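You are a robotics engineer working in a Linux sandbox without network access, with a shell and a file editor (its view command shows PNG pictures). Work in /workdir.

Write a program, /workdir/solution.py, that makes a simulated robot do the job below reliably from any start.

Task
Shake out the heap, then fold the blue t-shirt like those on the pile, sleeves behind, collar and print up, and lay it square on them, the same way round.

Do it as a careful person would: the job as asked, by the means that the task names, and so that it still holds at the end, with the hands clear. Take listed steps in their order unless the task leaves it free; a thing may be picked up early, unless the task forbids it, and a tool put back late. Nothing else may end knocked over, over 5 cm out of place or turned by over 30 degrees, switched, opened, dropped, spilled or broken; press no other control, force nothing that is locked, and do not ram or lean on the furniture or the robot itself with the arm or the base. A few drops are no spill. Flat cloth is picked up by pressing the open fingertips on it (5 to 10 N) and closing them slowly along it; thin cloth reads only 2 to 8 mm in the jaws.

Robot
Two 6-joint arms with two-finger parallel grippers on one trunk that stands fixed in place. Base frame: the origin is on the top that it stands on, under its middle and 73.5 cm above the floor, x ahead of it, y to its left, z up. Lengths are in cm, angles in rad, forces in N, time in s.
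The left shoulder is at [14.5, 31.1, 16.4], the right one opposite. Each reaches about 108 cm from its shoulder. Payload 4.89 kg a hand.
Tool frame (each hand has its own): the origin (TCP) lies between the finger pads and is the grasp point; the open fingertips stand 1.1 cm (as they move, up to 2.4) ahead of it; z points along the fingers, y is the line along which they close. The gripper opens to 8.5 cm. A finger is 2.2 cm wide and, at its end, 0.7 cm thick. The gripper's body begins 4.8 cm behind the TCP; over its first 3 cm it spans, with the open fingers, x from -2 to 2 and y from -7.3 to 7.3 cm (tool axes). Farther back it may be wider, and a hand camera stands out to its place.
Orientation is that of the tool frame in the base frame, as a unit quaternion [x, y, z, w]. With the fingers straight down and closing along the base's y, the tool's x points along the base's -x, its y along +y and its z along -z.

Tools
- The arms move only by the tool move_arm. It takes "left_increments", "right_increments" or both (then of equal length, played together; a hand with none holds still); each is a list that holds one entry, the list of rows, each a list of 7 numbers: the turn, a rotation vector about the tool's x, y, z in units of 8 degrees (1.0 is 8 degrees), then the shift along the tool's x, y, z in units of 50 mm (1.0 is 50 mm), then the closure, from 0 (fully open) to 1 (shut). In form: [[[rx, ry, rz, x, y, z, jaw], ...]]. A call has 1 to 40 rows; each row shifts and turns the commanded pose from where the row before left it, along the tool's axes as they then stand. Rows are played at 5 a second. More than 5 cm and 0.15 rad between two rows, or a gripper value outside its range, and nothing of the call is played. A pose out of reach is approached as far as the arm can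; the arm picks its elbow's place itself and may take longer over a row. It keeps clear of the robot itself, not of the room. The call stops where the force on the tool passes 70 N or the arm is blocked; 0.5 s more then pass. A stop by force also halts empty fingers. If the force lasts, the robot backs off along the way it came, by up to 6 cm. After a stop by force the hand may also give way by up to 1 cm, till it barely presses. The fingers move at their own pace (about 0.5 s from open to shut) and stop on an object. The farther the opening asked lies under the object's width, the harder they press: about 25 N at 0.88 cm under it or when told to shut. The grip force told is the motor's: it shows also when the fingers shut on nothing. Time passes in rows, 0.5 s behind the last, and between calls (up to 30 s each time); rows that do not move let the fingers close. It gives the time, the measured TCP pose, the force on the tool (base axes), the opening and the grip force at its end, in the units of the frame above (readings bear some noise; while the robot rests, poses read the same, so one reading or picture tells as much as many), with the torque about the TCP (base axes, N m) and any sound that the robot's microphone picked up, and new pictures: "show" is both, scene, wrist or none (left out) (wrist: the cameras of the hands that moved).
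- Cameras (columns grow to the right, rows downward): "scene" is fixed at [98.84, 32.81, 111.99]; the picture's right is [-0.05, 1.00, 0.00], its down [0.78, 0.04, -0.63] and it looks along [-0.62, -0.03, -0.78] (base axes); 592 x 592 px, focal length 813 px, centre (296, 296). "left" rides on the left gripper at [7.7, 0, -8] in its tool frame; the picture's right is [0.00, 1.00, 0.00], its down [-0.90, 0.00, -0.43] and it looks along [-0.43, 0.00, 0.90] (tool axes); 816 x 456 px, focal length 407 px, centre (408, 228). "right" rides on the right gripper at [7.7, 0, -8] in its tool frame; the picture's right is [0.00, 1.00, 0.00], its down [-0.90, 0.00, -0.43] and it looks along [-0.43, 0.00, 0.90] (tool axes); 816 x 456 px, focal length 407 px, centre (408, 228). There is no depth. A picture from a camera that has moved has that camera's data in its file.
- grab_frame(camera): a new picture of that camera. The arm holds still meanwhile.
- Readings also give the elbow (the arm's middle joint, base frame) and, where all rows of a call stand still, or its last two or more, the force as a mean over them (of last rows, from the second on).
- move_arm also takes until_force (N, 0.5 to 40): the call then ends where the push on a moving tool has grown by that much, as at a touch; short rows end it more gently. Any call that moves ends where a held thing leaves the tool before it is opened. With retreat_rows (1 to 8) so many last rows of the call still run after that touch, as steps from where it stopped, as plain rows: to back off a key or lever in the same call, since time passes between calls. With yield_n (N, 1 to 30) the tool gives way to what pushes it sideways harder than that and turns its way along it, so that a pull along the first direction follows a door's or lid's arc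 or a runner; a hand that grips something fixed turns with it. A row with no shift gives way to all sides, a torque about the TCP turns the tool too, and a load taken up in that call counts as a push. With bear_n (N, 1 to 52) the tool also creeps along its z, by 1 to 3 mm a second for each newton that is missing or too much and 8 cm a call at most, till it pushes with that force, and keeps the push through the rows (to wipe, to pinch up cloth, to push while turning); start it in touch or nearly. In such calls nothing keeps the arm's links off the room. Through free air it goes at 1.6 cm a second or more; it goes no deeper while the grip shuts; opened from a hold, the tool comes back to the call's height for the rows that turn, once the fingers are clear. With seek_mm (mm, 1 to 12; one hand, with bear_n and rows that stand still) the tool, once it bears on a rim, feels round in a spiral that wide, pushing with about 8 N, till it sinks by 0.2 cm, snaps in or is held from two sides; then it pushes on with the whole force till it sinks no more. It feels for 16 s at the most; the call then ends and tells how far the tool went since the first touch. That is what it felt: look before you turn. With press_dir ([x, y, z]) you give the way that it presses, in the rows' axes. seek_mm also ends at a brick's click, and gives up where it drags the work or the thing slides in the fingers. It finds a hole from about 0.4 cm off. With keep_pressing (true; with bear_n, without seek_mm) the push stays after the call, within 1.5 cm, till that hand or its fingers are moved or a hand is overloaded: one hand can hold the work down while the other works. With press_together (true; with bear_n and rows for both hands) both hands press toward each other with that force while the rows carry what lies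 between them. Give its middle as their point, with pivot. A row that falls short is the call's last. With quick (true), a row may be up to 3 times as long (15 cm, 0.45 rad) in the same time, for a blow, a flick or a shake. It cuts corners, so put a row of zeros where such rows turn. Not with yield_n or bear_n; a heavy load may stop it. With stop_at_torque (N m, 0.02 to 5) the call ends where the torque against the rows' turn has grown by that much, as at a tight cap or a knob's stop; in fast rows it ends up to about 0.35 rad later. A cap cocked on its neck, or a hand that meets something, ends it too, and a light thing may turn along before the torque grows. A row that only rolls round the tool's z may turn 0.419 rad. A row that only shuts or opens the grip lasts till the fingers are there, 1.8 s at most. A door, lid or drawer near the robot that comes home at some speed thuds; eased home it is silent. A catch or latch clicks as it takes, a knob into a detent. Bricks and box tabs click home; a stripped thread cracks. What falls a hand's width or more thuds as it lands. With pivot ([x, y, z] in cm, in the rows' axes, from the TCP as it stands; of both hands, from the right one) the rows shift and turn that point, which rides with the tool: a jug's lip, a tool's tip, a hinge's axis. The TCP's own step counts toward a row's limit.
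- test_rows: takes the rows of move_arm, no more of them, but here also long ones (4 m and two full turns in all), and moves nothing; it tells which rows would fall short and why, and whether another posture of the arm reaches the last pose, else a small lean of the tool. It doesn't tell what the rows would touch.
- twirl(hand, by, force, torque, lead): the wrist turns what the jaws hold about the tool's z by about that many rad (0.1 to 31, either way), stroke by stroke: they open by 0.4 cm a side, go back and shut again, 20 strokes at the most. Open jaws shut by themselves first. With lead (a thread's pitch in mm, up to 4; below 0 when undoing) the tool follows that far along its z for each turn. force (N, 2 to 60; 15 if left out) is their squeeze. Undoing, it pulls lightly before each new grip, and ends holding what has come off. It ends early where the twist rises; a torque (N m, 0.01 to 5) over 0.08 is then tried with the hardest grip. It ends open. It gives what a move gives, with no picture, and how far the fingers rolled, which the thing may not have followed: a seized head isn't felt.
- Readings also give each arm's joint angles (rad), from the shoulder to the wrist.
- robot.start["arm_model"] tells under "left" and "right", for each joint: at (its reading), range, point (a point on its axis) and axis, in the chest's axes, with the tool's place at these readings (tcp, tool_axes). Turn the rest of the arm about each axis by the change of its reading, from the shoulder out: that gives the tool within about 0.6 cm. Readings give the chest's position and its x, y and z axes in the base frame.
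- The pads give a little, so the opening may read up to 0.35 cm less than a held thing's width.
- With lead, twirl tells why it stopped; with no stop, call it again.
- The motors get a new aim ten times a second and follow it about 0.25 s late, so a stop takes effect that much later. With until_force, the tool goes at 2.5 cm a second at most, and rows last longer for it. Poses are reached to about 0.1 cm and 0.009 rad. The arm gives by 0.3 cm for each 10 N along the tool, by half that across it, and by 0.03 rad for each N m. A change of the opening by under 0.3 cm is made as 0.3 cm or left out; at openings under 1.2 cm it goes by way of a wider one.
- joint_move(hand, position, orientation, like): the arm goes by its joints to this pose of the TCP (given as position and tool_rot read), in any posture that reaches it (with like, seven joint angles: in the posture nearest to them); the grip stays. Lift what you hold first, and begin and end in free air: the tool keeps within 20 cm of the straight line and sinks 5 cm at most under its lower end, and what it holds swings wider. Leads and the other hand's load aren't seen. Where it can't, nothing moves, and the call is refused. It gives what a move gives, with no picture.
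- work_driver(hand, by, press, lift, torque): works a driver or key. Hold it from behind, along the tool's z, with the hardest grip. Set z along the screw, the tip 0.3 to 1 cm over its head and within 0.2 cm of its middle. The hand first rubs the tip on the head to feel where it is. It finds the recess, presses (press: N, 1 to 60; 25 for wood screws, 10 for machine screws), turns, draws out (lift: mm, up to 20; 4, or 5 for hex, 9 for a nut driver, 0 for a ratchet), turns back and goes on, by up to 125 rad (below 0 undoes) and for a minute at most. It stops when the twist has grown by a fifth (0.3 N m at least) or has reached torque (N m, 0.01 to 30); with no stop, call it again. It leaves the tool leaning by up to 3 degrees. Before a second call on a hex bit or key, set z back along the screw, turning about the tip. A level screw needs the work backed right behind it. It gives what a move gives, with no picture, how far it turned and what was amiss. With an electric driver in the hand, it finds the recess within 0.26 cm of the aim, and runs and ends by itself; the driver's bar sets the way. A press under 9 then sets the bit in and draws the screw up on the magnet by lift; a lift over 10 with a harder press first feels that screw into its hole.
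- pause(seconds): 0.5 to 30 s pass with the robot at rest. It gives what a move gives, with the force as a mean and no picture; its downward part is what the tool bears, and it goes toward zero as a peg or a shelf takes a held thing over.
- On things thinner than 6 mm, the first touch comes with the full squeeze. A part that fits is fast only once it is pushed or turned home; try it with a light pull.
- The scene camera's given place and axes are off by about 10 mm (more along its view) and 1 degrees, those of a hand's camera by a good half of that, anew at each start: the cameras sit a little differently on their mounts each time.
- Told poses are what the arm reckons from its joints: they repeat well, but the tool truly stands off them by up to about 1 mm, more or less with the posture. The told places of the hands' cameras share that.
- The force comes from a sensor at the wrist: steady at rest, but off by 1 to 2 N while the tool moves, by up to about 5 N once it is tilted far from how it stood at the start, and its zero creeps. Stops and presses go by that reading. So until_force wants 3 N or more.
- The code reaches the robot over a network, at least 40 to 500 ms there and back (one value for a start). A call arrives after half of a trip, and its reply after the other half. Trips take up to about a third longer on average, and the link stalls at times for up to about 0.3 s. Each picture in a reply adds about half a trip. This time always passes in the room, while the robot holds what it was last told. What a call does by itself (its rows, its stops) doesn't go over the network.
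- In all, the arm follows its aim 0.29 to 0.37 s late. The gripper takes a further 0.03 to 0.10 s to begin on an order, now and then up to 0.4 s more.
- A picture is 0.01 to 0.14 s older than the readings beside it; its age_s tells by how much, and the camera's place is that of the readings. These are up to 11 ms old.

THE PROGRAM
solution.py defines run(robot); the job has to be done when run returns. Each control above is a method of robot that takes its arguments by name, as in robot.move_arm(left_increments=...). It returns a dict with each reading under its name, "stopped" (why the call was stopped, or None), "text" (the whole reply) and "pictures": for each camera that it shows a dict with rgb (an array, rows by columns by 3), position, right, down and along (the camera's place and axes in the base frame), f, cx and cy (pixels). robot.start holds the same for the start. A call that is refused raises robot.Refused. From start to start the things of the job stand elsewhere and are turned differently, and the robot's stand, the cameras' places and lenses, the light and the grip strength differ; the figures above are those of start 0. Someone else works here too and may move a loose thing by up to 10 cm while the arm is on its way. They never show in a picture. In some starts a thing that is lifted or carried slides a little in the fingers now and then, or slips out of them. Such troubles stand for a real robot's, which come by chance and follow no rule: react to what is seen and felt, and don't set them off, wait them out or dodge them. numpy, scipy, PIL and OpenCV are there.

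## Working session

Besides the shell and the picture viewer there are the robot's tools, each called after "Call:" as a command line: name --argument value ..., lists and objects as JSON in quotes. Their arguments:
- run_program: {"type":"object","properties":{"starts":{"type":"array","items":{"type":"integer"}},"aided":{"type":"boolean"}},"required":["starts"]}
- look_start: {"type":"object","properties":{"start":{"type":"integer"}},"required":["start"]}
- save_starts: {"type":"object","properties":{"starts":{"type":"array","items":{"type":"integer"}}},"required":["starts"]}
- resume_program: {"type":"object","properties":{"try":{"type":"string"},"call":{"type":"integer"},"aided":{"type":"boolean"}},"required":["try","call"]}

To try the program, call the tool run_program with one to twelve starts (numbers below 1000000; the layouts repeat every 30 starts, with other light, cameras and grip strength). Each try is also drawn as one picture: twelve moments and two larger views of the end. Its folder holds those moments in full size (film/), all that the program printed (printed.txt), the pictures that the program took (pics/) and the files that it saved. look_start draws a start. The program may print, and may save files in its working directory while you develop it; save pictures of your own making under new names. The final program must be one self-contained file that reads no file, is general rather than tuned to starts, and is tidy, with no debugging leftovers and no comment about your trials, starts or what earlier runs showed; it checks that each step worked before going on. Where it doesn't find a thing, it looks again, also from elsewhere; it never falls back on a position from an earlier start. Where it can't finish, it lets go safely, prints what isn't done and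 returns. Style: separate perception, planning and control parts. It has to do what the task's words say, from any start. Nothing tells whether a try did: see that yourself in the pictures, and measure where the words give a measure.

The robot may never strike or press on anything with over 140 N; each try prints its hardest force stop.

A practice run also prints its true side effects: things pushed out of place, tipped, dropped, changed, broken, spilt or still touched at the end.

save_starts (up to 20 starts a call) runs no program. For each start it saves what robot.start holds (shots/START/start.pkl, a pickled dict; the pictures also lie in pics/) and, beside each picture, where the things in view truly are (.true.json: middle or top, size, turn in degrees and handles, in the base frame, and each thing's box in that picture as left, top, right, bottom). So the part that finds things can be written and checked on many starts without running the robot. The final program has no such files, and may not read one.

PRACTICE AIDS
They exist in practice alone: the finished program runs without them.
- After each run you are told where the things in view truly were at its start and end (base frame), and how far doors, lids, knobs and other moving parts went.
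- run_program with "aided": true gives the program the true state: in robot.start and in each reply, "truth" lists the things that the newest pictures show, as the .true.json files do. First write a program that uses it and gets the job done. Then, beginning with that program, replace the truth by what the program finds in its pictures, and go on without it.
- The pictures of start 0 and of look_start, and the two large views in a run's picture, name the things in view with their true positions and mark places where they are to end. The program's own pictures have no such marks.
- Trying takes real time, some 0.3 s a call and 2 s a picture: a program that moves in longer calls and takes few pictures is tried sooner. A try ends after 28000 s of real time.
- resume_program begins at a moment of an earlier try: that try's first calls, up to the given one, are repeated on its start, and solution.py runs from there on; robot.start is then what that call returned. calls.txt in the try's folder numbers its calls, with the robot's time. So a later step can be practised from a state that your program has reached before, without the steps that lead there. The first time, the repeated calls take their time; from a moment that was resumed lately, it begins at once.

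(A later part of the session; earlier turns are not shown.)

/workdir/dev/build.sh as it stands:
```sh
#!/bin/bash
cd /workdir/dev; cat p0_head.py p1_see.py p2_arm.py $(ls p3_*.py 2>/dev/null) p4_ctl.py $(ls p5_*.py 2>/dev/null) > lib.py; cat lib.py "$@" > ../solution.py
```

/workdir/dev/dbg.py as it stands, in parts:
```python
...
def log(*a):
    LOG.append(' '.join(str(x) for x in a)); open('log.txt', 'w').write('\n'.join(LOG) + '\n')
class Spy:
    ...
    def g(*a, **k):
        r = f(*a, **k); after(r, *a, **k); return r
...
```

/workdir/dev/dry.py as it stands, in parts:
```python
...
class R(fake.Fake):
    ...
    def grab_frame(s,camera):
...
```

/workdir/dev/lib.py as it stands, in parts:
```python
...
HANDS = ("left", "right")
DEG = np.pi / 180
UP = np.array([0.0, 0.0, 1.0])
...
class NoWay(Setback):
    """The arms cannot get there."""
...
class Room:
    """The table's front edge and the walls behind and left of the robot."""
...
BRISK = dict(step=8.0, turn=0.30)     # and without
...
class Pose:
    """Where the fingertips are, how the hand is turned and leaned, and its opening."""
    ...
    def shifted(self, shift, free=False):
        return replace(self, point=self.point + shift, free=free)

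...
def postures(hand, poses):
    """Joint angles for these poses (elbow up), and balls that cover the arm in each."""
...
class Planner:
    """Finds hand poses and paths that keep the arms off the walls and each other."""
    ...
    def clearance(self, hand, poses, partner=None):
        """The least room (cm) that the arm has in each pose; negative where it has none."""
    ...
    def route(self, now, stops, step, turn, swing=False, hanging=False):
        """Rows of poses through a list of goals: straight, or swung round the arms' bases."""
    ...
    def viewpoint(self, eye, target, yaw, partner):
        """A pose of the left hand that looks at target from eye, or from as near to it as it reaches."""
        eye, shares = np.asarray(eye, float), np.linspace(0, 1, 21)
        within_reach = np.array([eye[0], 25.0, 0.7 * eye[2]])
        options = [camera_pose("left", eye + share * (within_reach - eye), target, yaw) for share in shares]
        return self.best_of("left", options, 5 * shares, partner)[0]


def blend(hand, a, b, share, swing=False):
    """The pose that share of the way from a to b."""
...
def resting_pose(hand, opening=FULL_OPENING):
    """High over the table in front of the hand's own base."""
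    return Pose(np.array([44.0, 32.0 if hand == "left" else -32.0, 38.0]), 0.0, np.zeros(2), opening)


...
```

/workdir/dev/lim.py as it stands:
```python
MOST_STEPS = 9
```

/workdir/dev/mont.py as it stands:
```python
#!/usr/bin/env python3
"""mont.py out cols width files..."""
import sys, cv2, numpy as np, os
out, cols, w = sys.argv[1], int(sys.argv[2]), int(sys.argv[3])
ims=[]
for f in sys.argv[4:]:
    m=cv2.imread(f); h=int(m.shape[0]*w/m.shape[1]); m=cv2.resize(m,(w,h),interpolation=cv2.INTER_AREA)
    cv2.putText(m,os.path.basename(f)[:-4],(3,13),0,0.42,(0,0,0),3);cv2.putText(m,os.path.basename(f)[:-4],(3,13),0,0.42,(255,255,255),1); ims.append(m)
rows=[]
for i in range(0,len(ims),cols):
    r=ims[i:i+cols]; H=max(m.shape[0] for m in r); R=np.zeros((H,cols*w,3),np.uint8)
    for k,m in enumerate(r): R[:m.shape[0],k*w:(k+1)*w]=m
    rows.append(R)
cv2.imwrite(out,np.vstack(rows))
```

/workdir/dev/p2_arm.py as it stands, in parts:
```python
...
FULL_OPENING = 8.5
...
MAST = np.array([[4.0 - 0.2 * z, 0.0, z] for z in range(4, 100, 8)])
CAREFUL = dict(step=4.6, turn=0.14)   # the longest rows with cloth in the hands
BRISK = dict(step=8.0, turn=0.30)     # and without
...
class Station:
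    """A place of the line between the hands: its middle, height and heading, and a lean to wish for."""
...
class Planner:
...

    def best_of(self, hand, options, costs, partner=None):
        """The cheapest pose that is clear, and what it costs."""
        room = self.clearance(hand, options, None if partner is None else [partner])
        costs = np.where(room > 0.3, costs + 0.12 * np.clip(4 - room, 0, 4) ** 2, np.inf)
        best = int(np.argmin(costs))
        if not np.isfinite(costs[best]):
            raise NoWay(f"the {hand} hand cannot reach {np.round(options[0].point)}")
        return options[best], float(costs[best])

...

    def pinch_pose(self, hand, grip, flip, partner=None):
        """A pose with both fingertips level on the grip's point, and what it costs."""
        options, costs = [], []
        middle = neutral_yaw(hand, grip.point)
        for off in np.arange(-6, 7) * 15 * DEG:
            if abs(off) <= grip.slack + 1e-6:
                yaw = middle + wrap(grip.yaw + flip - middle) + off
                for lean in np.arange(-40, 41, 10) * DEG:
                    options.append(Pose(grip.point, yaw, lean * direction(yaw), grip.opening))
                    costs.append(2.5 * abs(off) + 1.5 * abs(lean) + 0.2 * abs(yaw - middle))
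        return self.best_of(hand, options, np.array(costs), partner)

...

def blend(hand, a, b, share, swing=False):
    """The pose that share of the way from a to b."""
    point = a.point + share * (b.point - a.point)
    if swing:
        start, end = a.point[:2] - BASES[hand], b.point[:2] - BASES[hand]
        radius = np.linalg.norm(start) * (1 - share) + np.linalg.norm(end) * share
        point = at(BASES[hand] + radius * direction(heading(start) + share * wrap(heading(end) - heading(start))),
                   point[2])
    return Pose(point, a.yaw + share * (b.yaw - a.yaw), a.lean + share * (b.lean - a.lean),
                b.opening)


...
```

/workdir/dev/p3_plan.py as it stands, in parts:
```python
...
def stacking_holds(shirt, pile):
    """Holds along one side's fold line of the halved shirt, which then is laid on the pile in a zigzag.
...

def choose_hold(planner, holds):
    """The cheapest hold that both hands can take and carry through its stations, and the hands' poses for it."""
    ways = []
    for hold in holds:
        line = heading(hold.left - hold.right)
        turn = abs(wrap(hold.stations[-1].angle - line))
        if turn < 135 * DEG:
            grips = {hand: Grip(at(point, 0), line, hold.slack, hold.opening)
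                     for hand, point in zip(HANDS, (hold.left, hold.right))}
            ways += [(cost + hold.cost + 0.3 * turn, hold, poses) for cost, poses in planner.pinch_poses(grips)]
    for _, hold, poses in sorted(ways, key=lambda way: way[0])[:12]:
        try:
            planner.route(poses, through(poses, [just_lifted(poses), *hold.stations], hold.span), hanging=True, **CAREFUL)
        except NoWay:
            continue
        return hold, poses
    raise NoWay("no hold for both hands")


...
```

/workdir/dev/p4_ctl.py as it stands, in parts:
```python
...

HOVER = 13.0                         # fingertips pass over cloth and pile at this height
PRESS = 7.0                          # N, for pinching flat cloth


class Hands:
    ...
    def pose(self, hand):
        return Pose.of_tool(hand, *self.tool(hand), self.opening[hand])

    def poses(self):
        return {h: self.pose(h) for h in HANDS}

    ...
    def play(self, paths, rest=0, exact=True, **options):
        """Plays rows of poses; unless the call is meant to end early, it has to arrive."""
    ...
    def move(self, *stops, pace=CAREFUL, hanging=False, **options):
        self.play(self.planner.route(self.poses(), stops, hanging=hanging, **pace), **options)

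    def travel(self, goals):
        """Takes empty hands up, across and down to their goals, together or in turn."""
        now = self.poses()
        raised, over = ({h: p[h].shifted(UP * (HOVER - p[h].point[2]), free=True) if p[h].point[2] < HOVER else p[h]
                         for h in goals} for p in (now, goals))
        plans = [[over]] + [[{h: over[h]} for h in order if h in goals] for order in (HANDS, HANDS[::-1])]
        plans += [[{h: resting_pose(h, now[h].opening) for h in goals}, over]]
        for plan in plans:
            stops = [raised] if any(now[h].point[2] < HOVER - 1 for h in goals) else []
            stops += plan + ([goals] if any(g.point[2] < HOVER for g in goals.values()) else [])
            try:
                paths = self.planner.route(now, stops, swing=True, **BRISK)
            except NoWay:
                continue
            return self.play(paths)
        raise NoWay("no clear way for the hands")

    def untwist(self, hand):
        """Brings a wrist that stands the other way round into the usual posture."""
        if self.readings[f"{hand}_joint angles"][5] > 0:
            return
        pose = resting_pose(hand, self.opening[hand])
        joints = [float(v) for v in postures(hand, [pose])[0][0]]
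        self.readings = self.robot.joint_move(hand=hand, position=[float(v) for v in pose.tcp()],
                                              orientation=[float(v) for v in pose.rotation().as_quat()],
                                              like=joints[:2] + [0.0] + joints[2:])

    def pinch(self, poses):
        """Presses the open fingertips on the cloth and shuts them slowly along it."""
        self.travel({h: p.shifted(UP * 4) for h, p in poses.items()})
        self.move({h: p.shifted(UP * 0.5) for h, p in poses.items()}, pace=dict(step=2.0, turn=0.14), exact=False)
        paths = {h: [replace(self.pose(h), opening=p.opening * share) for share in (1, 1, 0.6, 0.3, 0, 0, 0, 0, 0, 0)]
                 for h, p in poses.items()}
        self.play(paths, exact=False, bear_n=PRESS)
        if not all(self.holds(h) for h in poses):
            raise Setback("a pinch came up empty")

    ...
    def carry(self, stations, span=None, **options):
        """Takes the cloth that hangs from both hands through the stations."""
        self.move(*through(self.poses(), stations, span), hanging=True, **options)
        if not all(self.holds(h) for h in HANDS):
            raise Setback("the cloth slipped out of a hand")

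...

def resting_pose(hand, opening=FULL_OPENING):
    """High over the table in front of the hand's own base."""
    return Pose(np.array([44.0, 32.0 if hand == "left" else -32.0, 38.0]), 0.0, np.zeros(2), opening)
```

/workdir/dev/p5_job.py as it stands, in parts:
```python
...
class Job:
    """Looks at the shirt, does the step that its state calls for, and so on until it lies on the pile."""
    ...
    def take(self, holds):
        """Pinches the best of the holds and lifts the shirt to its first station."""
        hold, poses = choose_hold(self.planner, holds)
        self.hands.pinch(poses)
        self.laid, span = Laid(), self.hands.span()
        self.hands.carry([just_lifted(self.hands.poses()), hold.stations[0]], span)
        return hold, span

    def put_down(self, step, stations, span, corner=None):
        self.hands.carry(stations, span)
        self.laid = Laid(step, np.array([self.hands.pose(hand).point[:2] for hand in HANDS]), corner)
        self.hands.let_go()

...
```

View /workdir/pics/fin017.png

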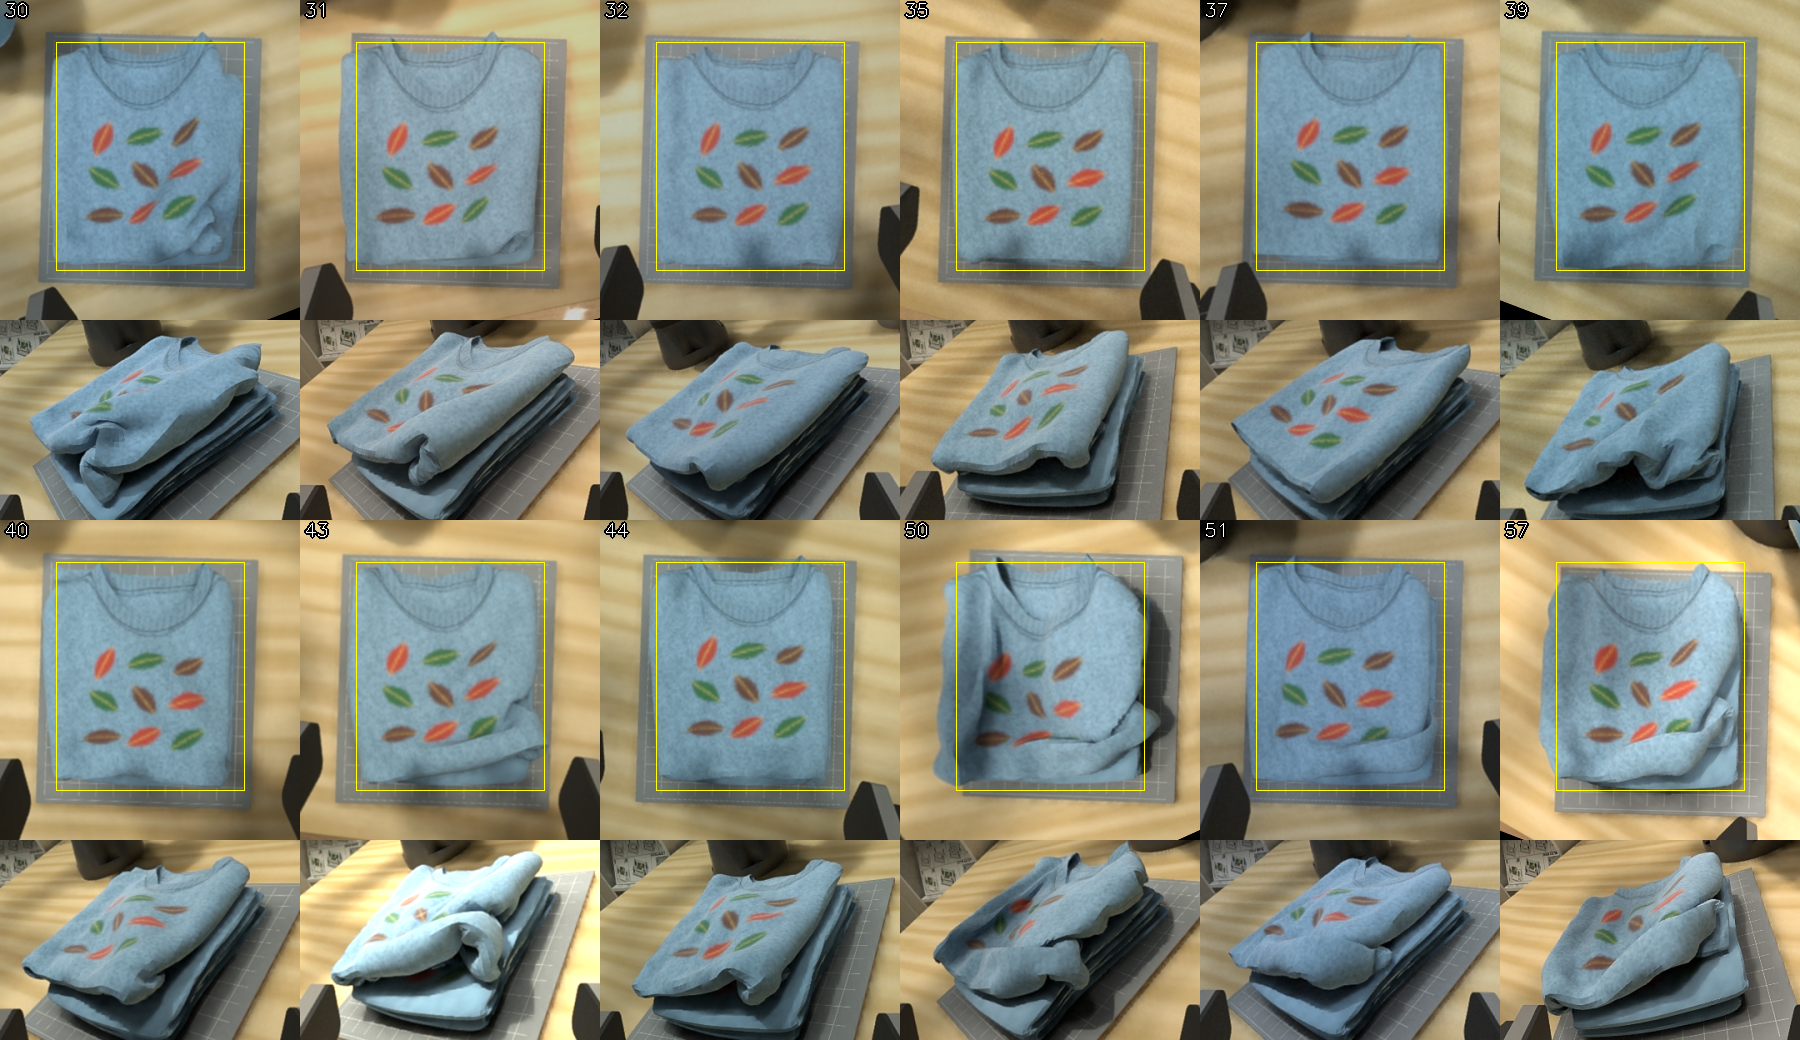

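```bash
cd /workdir; for k in 30 31 32 35 37 39 40 43 44 50 51 57; do f=$(ls runs/017_start$k/see*.png | tail -1); cp $f /tmp/h$k.png; echo $k $(grep HOLD runs/017_start$k/log.txt | tail -1) $(grep -A3 "bear_n" runs/017_start$k/log.txt | tail -4 | head -2 | grep -o " w[0-9.]*" | tr -d '\n') $(grep -o "angle=[-0-9.]*" runs/017_start$k/log.txt|cut -c1-12) $(grep -o "origin=array([^)]*)" runs/017_start$k/log.txt); done; python3 dev/mont.py pics/m.png 6 300 /tmp/h{30,31,32,35,37,39,40,43,44,50,51,57}.png && echo ok
```

```text
30 HOLD {'right': ([47.6, 7.3], 0, [0.0, -0.0]), 'left': ([30.5, 7.4], 0, [10.0, -0.0])} w w0.77 w0.77 w w0.71 w0.68 angle=-0.366 origin=array([ 29.71824313, -18.63894328])
31 HOLD {'right': ([47.8, 0.8], 0, [0.0, -0.0]), 'left': ([30.9, 0.8], 0, [10.0, -0.0])} w w0.8 w0.8 w w0.76 w0.76 angle=-0.204 origin=array([ 34.65401702, -25.38290534])
32 HOLD {'right': ([47.9, 16.4], -1, [0.0, -0.0]), 'left': ([31.2, 16.8], -1, [10.0, -0.0])} w w0.67 w0.72 w w0.64 w0.67 angle=-0.150 origin=array([28.833257 , -9.52031706])
35 HOLD {'right': ([47.0, 3.9], 0, [0.0, -0.0]), 'left': ([30.0, 4.0], 0, [10.0, -0.0])} w w0.65 w0.8 w w0.65 w0.65 angle=0.2925 origin=array([ 32.08979635, -22.101769 ])
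37 HOLD {'left': ([29.8, 18.4], 0, [0.0, 0.0]), 'right': ([47.5, 18.5], 0, [-10.0, -0.0])} w w0.72 w0.68 w w0.68 w0.68 angle=-0.229 origin=array([ 31.93925031, -25.83960798])
39 HOLD {'right': ([48.2, 11.0], 0, [0.0, 0.0]), 'left': ([30.8, 10.9], 0, [10.0, 0.0])} w w0.71 w0.71 w w0.44 w0.64 angle=0.3674 origin=array([ 30.56278874, -15.25632291])
40 HOLD {'right': ([47.8, 13.4], 1, [0.0, 0.0]), 'left': ([30.3, 13.0], 1, [10.0, 0.0])} w w0.59 w0.76 w w0.49 w0.73 angle=-0.011 origin=array([ 32.2949093 , -12.12993089])
43 HOLD {'right': ([47.5, 8.3], 0, [0.0, 0.0]), 'left': ([30.2, 8.2], 0, [10.0, 0.0])} w w0.72 w0.61 w w0.72 w0.55 angle=0.1284 origin=array([ 34.02374314, -18.17931761])
44 HOLD {'right': ([47.9, 3.3], 0, [0.0, 0.0]), 'left': ([31.2, 3.3], 0, [10.0, 0.0])} w w0.73 w0.64 w w0.68 w0.59 angle=0.1894 origin=array([ 30.82641372, -22.56211485])
50 HOLD {'left': ([47.8, -1.2], 0, [0.0, 0.0]), 'right': ([30.7, -1.2], 0, [10.0, 0.0])} w w0.4 w0.6 w w0.4 w0.48 angle=-0.243 origin=array([ 34.96427485, -46.39043954])
51 HOLD {'right': ([47.6, 2.0], -1, [0.0, -0.0]), 'left': ([30.5, 2.2], -1, [10.0, -0.0])} w w0.72 w0.76 w w0.68 w0.72 angle=-0.161 origin=array([ 30.73520071, -23.77781655])
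57 HOLD {'left': ([48.1, -1.7], 1, [0.0, 0.0]), 'right': ([30.8, -1.8], 1, [10.0, 0.0])} w w0.81 w0.73 w w0.73 w0.44 angle=0.5283 origin=array([ 35.45042666, -41.20291398])
ok
```

View /workdir/pics/m.png

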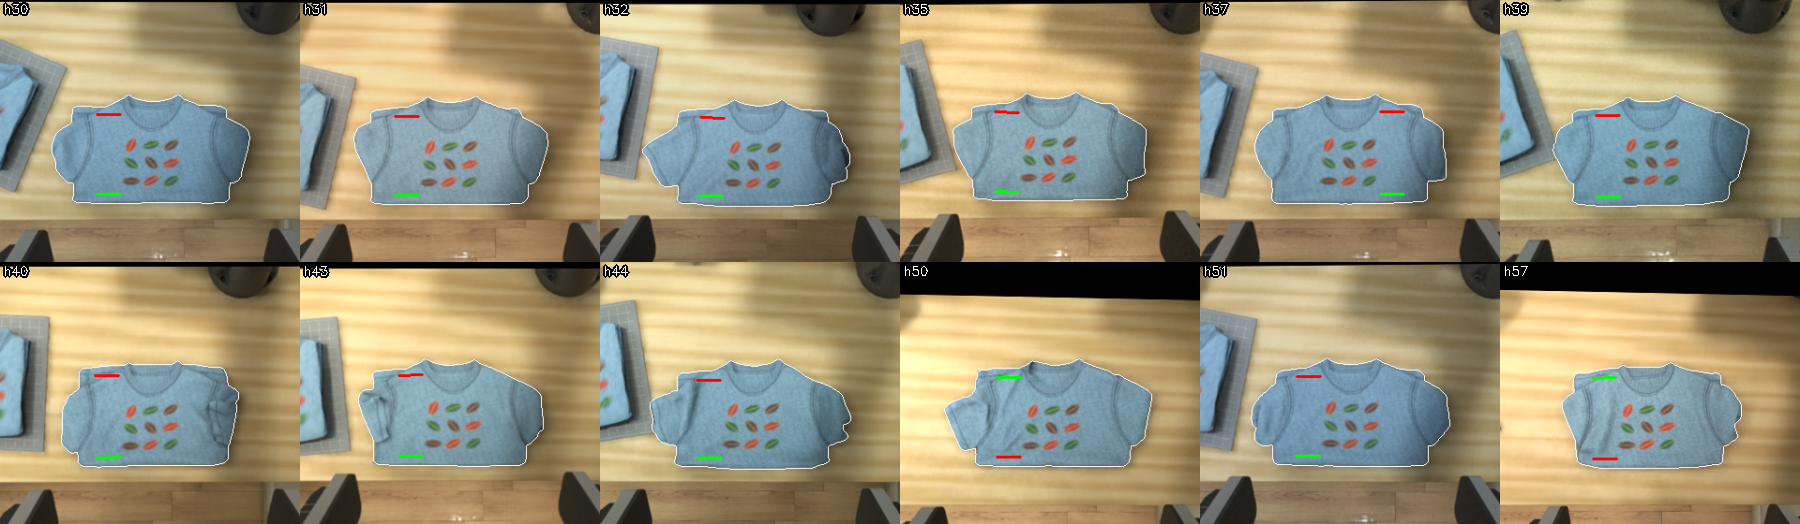

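```bash
cd /workdir; grep -v grab runs/017_start43/log.txt | sed -n 5,16p | cut -c1-220; cat runs/017_start43/printed.txt; cat dev/dry.py; cat dev/fake.py | head -80
```

```text
#9 move_arm 4 ['quick'] t=10.9 wall=18 | [40.6, -18.3, 31.0] F[1.1, 1.6, -0.6] w8.51 g0.0 | [43.9, -45.1, 48.4] F[-0.1, -0.2, -0.1] w3.0 g0.0
CAL (array([-0.20701201,  0.75110908, -0.59402928, -0.00136898,  0.00113763,
        0.00133483]), 4.255469751136684, 0.01980660972597307)
#11 move_arm 6 ['quick'] t=14.2 wall=24 | [47.1, 17.4, 51.2] F[1.5, 1.2, -0.6] w8.51 g0.1 | [44.0, -45.0, 48.3] F[-0.2, 0.1, 0.4] w3.0 g0.1
#13 move_arm 4 ['quick'] t=16.3 wall=28 | [31.5, 25.4, 31.3] F[1.4, 0.4, -0.4] w8.51 g0.1 | [44.0, -45.0, 48.3] F[-0.2, 0.2, 0.1] w3.0 g0.0
SEE 1 area 298 hem None frame None
HOLD {'right': ([16.0, 16.4], 48, [0.0, 0.0]), 'left': ([30.4, 32.6], 48, [0.0, 0.0])}
#15 move_arm 1 [] t=19.5 wall=34 | [31.5, 25.4, 31.3] F[1.3, 0.9, -0.8] w8.51 g0.3 | [44.0, -45.0, 48.3] F[-0.5, 0.0, 0.3] w3.0 g0.1
#16 move_arm 5 ['quick'] t=21.3 wall=39 | [16.8, 16.4, 6.2] F[1.5, 0.7, -0.7] w3.04 g0.1 | [44.0, -45.0, 48.3] F[0.1, -0.1, 0.2] w3.0 g0.1
#17 move_arm 2 [] t=22.6 wall=53 | [16.8, 16.4, 3.0] F[-0.6, 3.0, 13.7] w2.79 g1.9 | [44.0, -45.0, 48.3] F[0.1, 0.0, 0.0] w3.0 g0.0
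#18 move_arm 10 ['bear_n'] t=26.2 wall=112 | [16.9, 16.4, 3.1] F[-0.9, 1.7, 7.8] w0.21 g35.2 | [44.0, -45.0, 48.3] F[0.0, -0.1, 0.1] w3.0 g0.0
#19 move_arm 1 [] t=27.2 wall=127 | [16.9, 16.4, 3.1] F[-0.4, 1.6, 7.6] w0.21 g34.5 | [44.0, -44.9, 48.3] F[0.1, -0.5, 0.4] w3.0 g0.1
shirt trailed out
shirt shaken out
shirt shaken out
shirt shaken out
shirt shaken out
shirt laid flat
shirt halved
shirt stacked
#!/usr/bin/env python3
"""dry.py starts... : runs solution.py on a kinematic fake with pictures pasted together from earlier runs"""
import sys,os,time,json,glob,pickle; sys.path[:0]=['/workdir','/workdir/dev','/tmp']; os.chdir('/tmp')
import solution as S, fake, numpy as np, cv2
from cam import load
from fin import PILES
if os.environ.get("W"): import why
PILES.setdefault(21,dict(centre=[32.5,-21,3],yaw=80))
def tex(f,z,lane):
    v=S.TopView(S.Picture(load('/workdir/runs/'+f)),z); m=v.cloth()&(S.CELLS[...,0]>9)&(S.CELLS[...,0]<58)
    m=min(S.pieces(m,100),key=lambda p: abs(S.CELLS[p][:,1].mean()-lane)); return v.rgb*(170/np.median(v.rgb[m][:,2])),S.grown(m,0.2),lane
lane=lambda k: min(max(PILES[k]['centre'][1]+15,-12)+21,27)
T=dict(heap=tex('016_start14/pics/002_left.png',.6,24),right=tex('016_start14/pics/017_left.png',.6,lane(14)),wrong=tex('016_start16/pics/017_left.png',.6,lane(16)),
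  turned=tex('016_start16/pics/029_left.png',.6,20),flat=tex('016_start14/pics/031_left.png',.6,lane(14)),half=tex('016_start14/pics/042_left.png',.6,lane(14)),junk=tex('016_start2/pics/018_left.png',.6,lane(2)))
PT=tex('015_start14/pics/009_left.png',4.5,PILES[14]['centre'][1]); PF=S.Frame(np.array(PILES[14]['centre'][:2]),(PILES[14]['yaw']-90)*S.DEG)
def paste(img,t,P):
    c=((P-S.CORNER)*S.SCALE)[...,::-1].astype('f4'); m=cv2.remap(t[1].astype('f4'),c,None,cv2.INTER_LINEAR)[...,None]
    return img*(1-m)+m*cv2.remap(t[0].astype('f4'),c,None,cv2.INTER_LINEAR)
class R(fake.Fake):
    def __init__(s,k,seq):
        super().__init__(k); s.k=k; s.seq=seq; s.was=False; s.front,s.left=(57.5,55) if k in (20,27) else (52.5,73)
        s.pile=S.Frame(np.array(PILES[k]['centre'][:2]),(PILES[k]['yaw']-90)*S.DEG)
    def move_arm(s,**kw):
        r=super().move_arm(**kw); now=min(r['left_width'],r['right_width'])<0.3
        if s.was and not now: s.seq=s.seq[1:]
        s.was=now; return r
    def grab_frame(s,camera):
        s.t+=0.3
        if camera=='scene': return dict(stopped=None,pictures=dict(scene=s.start['pictures']['scene']))
        Rm=S.Rotation.from_quat(s.r[camera+'_tool_rot']); A=Rm.as_matrix()@S.CAMERA_AXES
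        d=dict(position=np.array(s.r[camera+'_position'])+Rm.apply(S.CAMERA_PLACE),right=A[:,0],down=A[:,1],along=A[:,2],f=407.,cx=408.,cy=228.)
        p=S.Picture(d); px=np.stack(np.meshgrid(np.arange(816),np.arange(456)),-1); P=p.on_level(px,0.3)
        img=np.where((P[...,:1]<s.front),[215,170,110],[170,120,80]).astype('f4'); img[P[...,1]>s.left]=[120,115,105]
        st=s.seq[0]
        if st=='heap':
            Q=P-([5,-20] if s.k in (20,27) else 0)
            if s.k not in (2,7,8,10,11,13,14,15,16,17,19,21,22,24,25,27): Q=48-Q
        elif st=='turned': Q=P-[0,max(max(PILES[s.k]['centre'][1]+15,-12)+6,8)-8]
        elif st!='done': Q=P-[0,lane(s.k)-T[st][2]]
        if st!='done': img=paste(img,T[st],Q)
        img=paste(img,PT,PF.outer(s.pile.inner(p.on_level(px,4.5 if st!='done' else 7.5))))
        d['rgb']=img.clip(0,255).astype('u1'); return dict(stopped=None,pictures={camera:d})
for a in sys.argv[1:]:
    k=int(a.rstrip('jw')); wrong=(k not in (2,7,8,10,11,13,14,15,16,17,19,21,22,24,25,27)) or 'w' in a
    r=R(k,['heap']+['junk']*a.count('j')+(['wrong','turned'] if wrong else ['right'])+['flat','half','done'])
    S.shows_print=lambda *x: r.seq[0]=='wrong'
    out=[]; S.print=lambda *x: out.append(' '.join(map(str,x))); t=time.time()
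    if hasattr(S,'LOG'): S.LOG.clear(); S.DRY=True
    S.run(r); print(a,round(r.t),round(time.time()-t),' | '.join(out)[:600])
"""Kinematic stand-in for the robot: catches planning errors without the simulator."""
import pickle, numpy as np, copy
from scipy.spatial.transform import Rotation
class Fake:
    class Refused(Exception): pass
    def __init__(s, k, truths=None, pics=None):
        s.start = pickle.load(open(f'/workdir/shots/{k}/start.pkl', 'rb')); s.r = dict(s.start); s.truths = truths; s.pics = pics; s.t = 0
    def reply(s):
        r = dict(s.r); r['stopped'] = None; r['time_s'] = round(s.t, 1); return r
    def move_arm(s, **kw):
        for h in ('left', 'right'):
            if h+'_increments' not in kw: continue
            rows = kw[h+'_increments'][0]; assert 1 <= len(rows) <= 40
            p = np.array(s.r[h+'_position'], float); R = Rotation.from_quat(s.r[h+'_tool_rot'])
            if 'until_force' in kw: rows = rows[:max(1, len(rows)*2//3)]
            for w in rows:
                lim = 3 if kw.get('quick') else 1
                assert np.linalg.norm(w[3:6]) <= lim and np.linalg.norm(w[:3])*np.radians(8) <= 0.15*lim, w
                p = p+R.apply(np.array(w[3:6])*5); R = R*Rotation.from_rotvec(np.array(w[:3])*np.radians(8))
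            s.r[h+'_position'] = list(p); s.r[h+'_tool_rot'] = list(R.as_quat()); s.r[h+'_width'] = max(0.24, 8.5*(1-rows[-1][6]))
        s.t += 0.2*len(rows)+0.8
        return s.reply()
    def joint_move(s, hand, position, orientation, like):
        s.r[hand+'_position'] = position; s.r[hand+'_tool_rot'] = orientation; return s.reply()
    def pause(s, seconds): s.t += seconds; return s.reply()
    def grab_frame(s, camera):
        r = dict(stopped=None)
        if s.truths: r['truth'] = s.truths.pop(0)
        if s.pics: r['pictures'] = {camera: s.pics.pop(0)}
        return r
```

```bash
cd /workdir/dev; cat > /tmp/t1.py <<'E'
import sys; sys.path.insert(0,'/workdir/dev')
from lib import *
pl=Planner(Room(53,73.2,-24))
L=Pose(np.array([30.4,32.6,4]),48*DEG,np.zeros(2),3);
for yaw in (48,):
  R=Pose(np.array([16,16.4,4.]),yaw*DEG,np.zeros(2),3)
  for z in (0,4,8,13,20):
    r=R.shifted(UP*(z-4)); l=L.shifted(UP*(z-4))
    print(z,pl.clearance('right',[r]),pl.clearance('left',[l]),pl.clearance('right',[r],[l]),postures('right',[r])[0].round(2),postures('left',[l])[0].round(2))
now={'left':pl.viewpoint([30,25,42],[28,25,0],0,Pose(np.array([44,-45,46.]),0,np.zeros(2),3)),'right':Pose(np.array([44,-45,46.]),0,np.zeros(2),3)}
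goals={'left':L,'right':R}
over={h:goals[h].shifted(UP*9,free=True) for h in HANDS}
for plan in ([over],[{'left':over['left']},{'right':over['right']}],[{h: resting_pose(h, 3) for h in goals}, over]):
    for sw in (True,False):
        try: pl.route(now,plan+[goals],swing=sw,**BRISK); print('ok')
        except NoWay as e: print(e)
for k in range(7):
    r=blend('right',now['right'],over['right'],k/6,True); l=blend('left',now['left'],over['left'],k/6,True)
    print(r.point.round(),l.point.round(),pl.clearance('right',[r]),pl.clearance('left',[l]),pl.clearance('right',[r],[l]))
E
python3 /tmp/t1.py; grep -h -B1 HOLD ../runs/017_start{37,51}/log.txt | grep HOLD | head -8
```

```text
0 [5.81997512] [0.50485931] [0.45910559] [[1.17 0.48 1.86 2.35 1.57 0.34]] [[-0.17 -0.28  2.75  2.47  1.57  0.67]]
4 [5.9918898] [1.92284119] [-1.13653384] [[1.17 0.42 1.83 2.25 1.57 0.34]] [[-0.17 -0.45  2.68  2.24  1.57  0.67]]
8 [7.0391654] [1.21224798] [-1.99967504] [[1.17 0.36 1.79 2.16 1.57 0.34]] [[-0.17 -0.55  2.6   2.05  1.57  0.67]]
13 [7.58355238] [-1.52331835] [-0.78829013] [[1.17 0.3  1.73 2.03 1.57 0.34]] [[-0.17 -0.63  2.49  1.86  1.57  0.67]]
20 [8.54599191] [-3.01392738] [3.80284888] [[1.17 0.24 1.62 1.86 1.57 0.34]] [[-0.17 -0.68  2.33  1.65  1.57  0.67]]
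no clear path
no clear path
no clear path
no clear path
no clear path
no clear path
[ 44. -45.  46.] [32. 25. 29.] [13.41350137] [13.82670185] [13.41350137]
[ 47. -35.  40.] [32. 26. 27.] [13.79861984] [11.45729612] [13.79861984]
[ 47. -24.  35.] [32. 28. 24.] [13.920178] [9.1324285] [13.920178]
[ 44. -12.  30.] [31. 29. 21.] [14.00951813] [6.71640963] [14.00951813]
[38. -1. 24.] [31. 30. 18.] [14.01132395] [3.89602899] [14.01132395]
[29.  9. 18.] [31. 31. 16.] [11.14644505] [1.14146323] [7.18274339]
[16. 16. 13.] [30. 33. 13.] [7.58355238] [-1.52331835] [-0.78829013]
HOLD {'right': ([15.8, 16.4], 48, [0.0, 0.0]), 'left': ([30.4, 32.6], 48, [0.0, 0.0])}
HOLD {'left': ([36.8, 32.6], -80, [0.0, -0.0]), 'right': ([43.2, -4.0], 100, [-0.0, 0.0])}
HOLD {'left': ([48.4, 32.6], 47, [0.0, 0.0]), 'right': ([18.6, 1.0], 47, [0.0, 0.0])}
HOLD {'left': ([20.0, 23.2], -89, [-0.0, 20.0]), 'right': ([20.6, -3.2], 91, [-0.0, 0.0])}
HOLD {'left': ([20.4, 7.6], 3, [0.0, 0.0]), 'right': ([47.2, 8.8], 3, [0.0, 0.0])}
HOLD {'left': ([42.1, 21.6], -87, [0.0, -0.0]), 'right': ([43.7, -7.4], 93, [-0.0, 0.0])}
HOLD {'left': ([29.8, 18.4], 0, [0.0, 0.0]), 'right': ([47.5, 18.5], 0, [-10.0, -0.0])}
HOLD {'right': ([16.0, 16.4], 48, [0.0, 0.0]), 'left': ([30.4, 32.6], 48, [0.0, 0.0])}
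```

```bash
cd /workdir/dev; python3 - <<'E'
import re
s=open('p2_arm.py').read()
s=s.replace('''CAREFUL = dict(''','''HOVER = 13.0                         # fingertips pass over cloth and pile at this height
APPROACH = 4.0                       # and come down on a pinch slowly from this one
CAREFUL = dict(''')
s=s.replace('''    def best_of(self, hand, options, costs, partner=None):
        """The cheapest pose that is clear, and what it costs."""
        room = self.clearance(hand, options, None if partner is None else [partner])
''','''    def best_of(self, hand, options, costs, partner=None, rises=(0,)):
        """The cheapest pose that is clear, also when the hands rise by that much, and what it costs."""
        room = np.min([self.clearance(hand, [pose.shifted(UP * rise) for pose in options],
                                      partner and [partner.shifted(UP * rise)]) for rise in rises], axis=0)
''')
s=s.replace('''np.array(costs), partner)''','''np.array(costs), partner, (0, APPROACH))''')
s=s.replace('''    def pinch_pose(self, hand''','''    def travel(self, now, goals):
        """A route that takes empty hands up, across and down to their goals, together or in turn."""
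        raised, over = ({h: p[h].shifted(UP * (HOVER - p[h].point[2]), free=True) if p[h].point[2] < HOVER else p[h]
                         for h in goals} for p in (now, goals))
        plans = [[over]] + [[{h: over[h]} for h in order if h in goals] for order in (HANDS, HANDS[::-1])]
        plans += [[{h: resting_pose(h, now[h].opening) for h in goals}, over]]
        for plan in plans:
            stops = [raised] if any(now[h].point[2] < HOVER - 1 for h in goals) else []
            stops += plan + ([goals] if any(g.point[2] < HOVER for g in goals.values()) else [])
            try:
                return self.route(now, stops, swing=True, **BRISK)
            except NoWay:
                continue
        raise NoWay("no clear way for the hands")

    def pinch_pose(self, hand''')
s=s.replace('''def blend(hand, a, b''','''def resting_pose(hand, opening=FULL_OPENING):
    """High over the table in front of the hand's own base."""
    return Pose(np.array([44.0, 32.0 if hand == "left" else -32.0, 38.0]), 0.0, np.zeros(2), opening)


def above(poses, height=APPROACH):
    return {hand: pose.shifted(UP * height) for hand, pose in poses.items()}


def blend(hand, a, b''')
open('p2_arm.py','w').write(s)
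s=open('p4_ctl.py').read()
s=s.replace("HOVER = 13.0                         # fingertips pass over cloth and pile at this height\n","")
a=s.index('        """Takes empty hands up'); b=s.index('    def untwist')
s=s[:a]+'        self.play(self.planner.travel(self.poses(), goals))\n\n'+s[b:]
s=s[:s.index('\n\ndef resting_pose')]
s=s.replace("self.travel({h: p.shifted(UP * 4) for h, p in poses.items()})","self.travel(above(poses))").replace("self.move({h: p.shifted(UP * 0.5) for h, p in poses.items()},","self.move(above(poses, 0.5),")
open('p4_ctl.py','w').write(s)
s=open('p3_plan.py').read()
s=s.replace("def choose_hold(planner, holds):","def choose_hold(planner, now, holds):").replace('''        try:
            planner.route(poses, through''','''        try:
            planner.travel(now, above(poses))
            planner.route(poses, through''')
open('p3_plan.py','w').write(s)
s=open('p5_job.py').read()
s=s.replace("choose_hold(self.planner, holds)","choose_hold(self.planner, self.hands.poses(), holds)")
open('p5_job.py','w').write(s)
E
tail -5 p4_ctl.py
cat > x1.py <<'E'


def snap(job, tag, cams=('left', 'right', 'scene')):
    for c in cams:
        d = job.robot.grab_frame(camera=c)['pictures'][c]
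        if not DRY: cv2.imwrite(f'x_{tag}_{c}.jpg', np.asarray(d['rgb'])[..., ::-1], [1, 92])
    log('SNAP', tag)
def mix(a, b, s): return Station(a.middle+s*(b.middle-a.middle), a.z+s*(b.z-a.z), a.angle)
def fold_onto_pile(self, shirt):
    hold, span = self.take(stacking_holds(shirt, self.pile)); S = hold.stations; H = self.hands
    H.carry(S[1:2], span, rest=3); snap(self, 'a0')
    H.carry(S[2:3], span, rest=3); snap(self, 'a1')
    H.carry([S[3], mix(S[3], S[4], 0.55)], span); snap(self, 'a2')
    H.carry(S[4:5], span); snap(self, 'a3')
    H.carry([mix(S[4], S[5], 0.55)], span); snap(self, 'a4')
    H.carry(S[5:], span); snap(self, 'a5')
    # again, tauter and with a longer drag
    H.carry([mix(S[4], S[5], 0.4), mix(S[2], S[4], 0.5), S[2]], span, rest=2); snap(self, 'b0')
    span += 1.2
    H.carry(S[2:3], span, rest=3); snap(self, 'b1')
    H.carry([S[3], mix(S[3], S[4], 0.55)], span); snap(self, 'b2')
    H.carry(S[4:5], span); snap(self, 'b3')
    H.carry([mix(S[4], S[5], 0.55)], span); snap(self, 'b4')
    self.put_down('stacked', S[5:], span)
Job.fold_onto_pile = fold_onto_pile
E
bash build.sh dbg.py lim.py x1.py; cd ..; (python3 dev/dry.py 13 21 0 3 20 27 &  python3 dev/dry.py 4 6 8 11 12 15; wait)
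```

```text
        return float(np.linalg.norm(self.pose("left").point - self.pose("right").point))

    def shake(self, hands):
        beats = [(3, 0, 7), (-3, 0, -5)] * 2 + [(0, 0, 0)]
        self.play({h: [self.pose(h).shifted(np.array(beat)) for beat in beats] for h in hands}, exact=False)
13 133 9 shirt shaken out | shirt laid flat | shirt halved | shirt stacked
21 132 9 shirt shaken out | shirt laid flat | shirt halved | shirt stacked
0 154 10 shirt shaken out | shirt turned | shirt laid flat | shirt halved | shirt stacked
3 155 11 shirt shaken out | shirt turned | shirt laid flat | shirt halved | shirt stacked
20 159 11 shirt shaken out | shirt turned | shirt laid flat | shirt halved | shirt stacked
27 133 10 shirt shaken out | shirt laid flat | shirt halved | shirt stacked
4 155 11 shirt shaken out | shirt turned | shirt laid flat | shirt halved | shirt stacked
6 153 11 shirt shaken out | shirt turned | shirt laid flat | shirt halved | shirt stacked
8 134 9 shirt shaken out | shirt laid flat | shirt halved | shirt stacked
11 133 9 shirt shaken out | shirt laid flat | shirt halved | shirt stacked
12 154 11 shirt shaken out | shirt turned | shirt laid flat | shirt halved | shirt stacked
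15 135 11 shirt shaken out | shirt laid flat | shirt halved | shirt stacked
```

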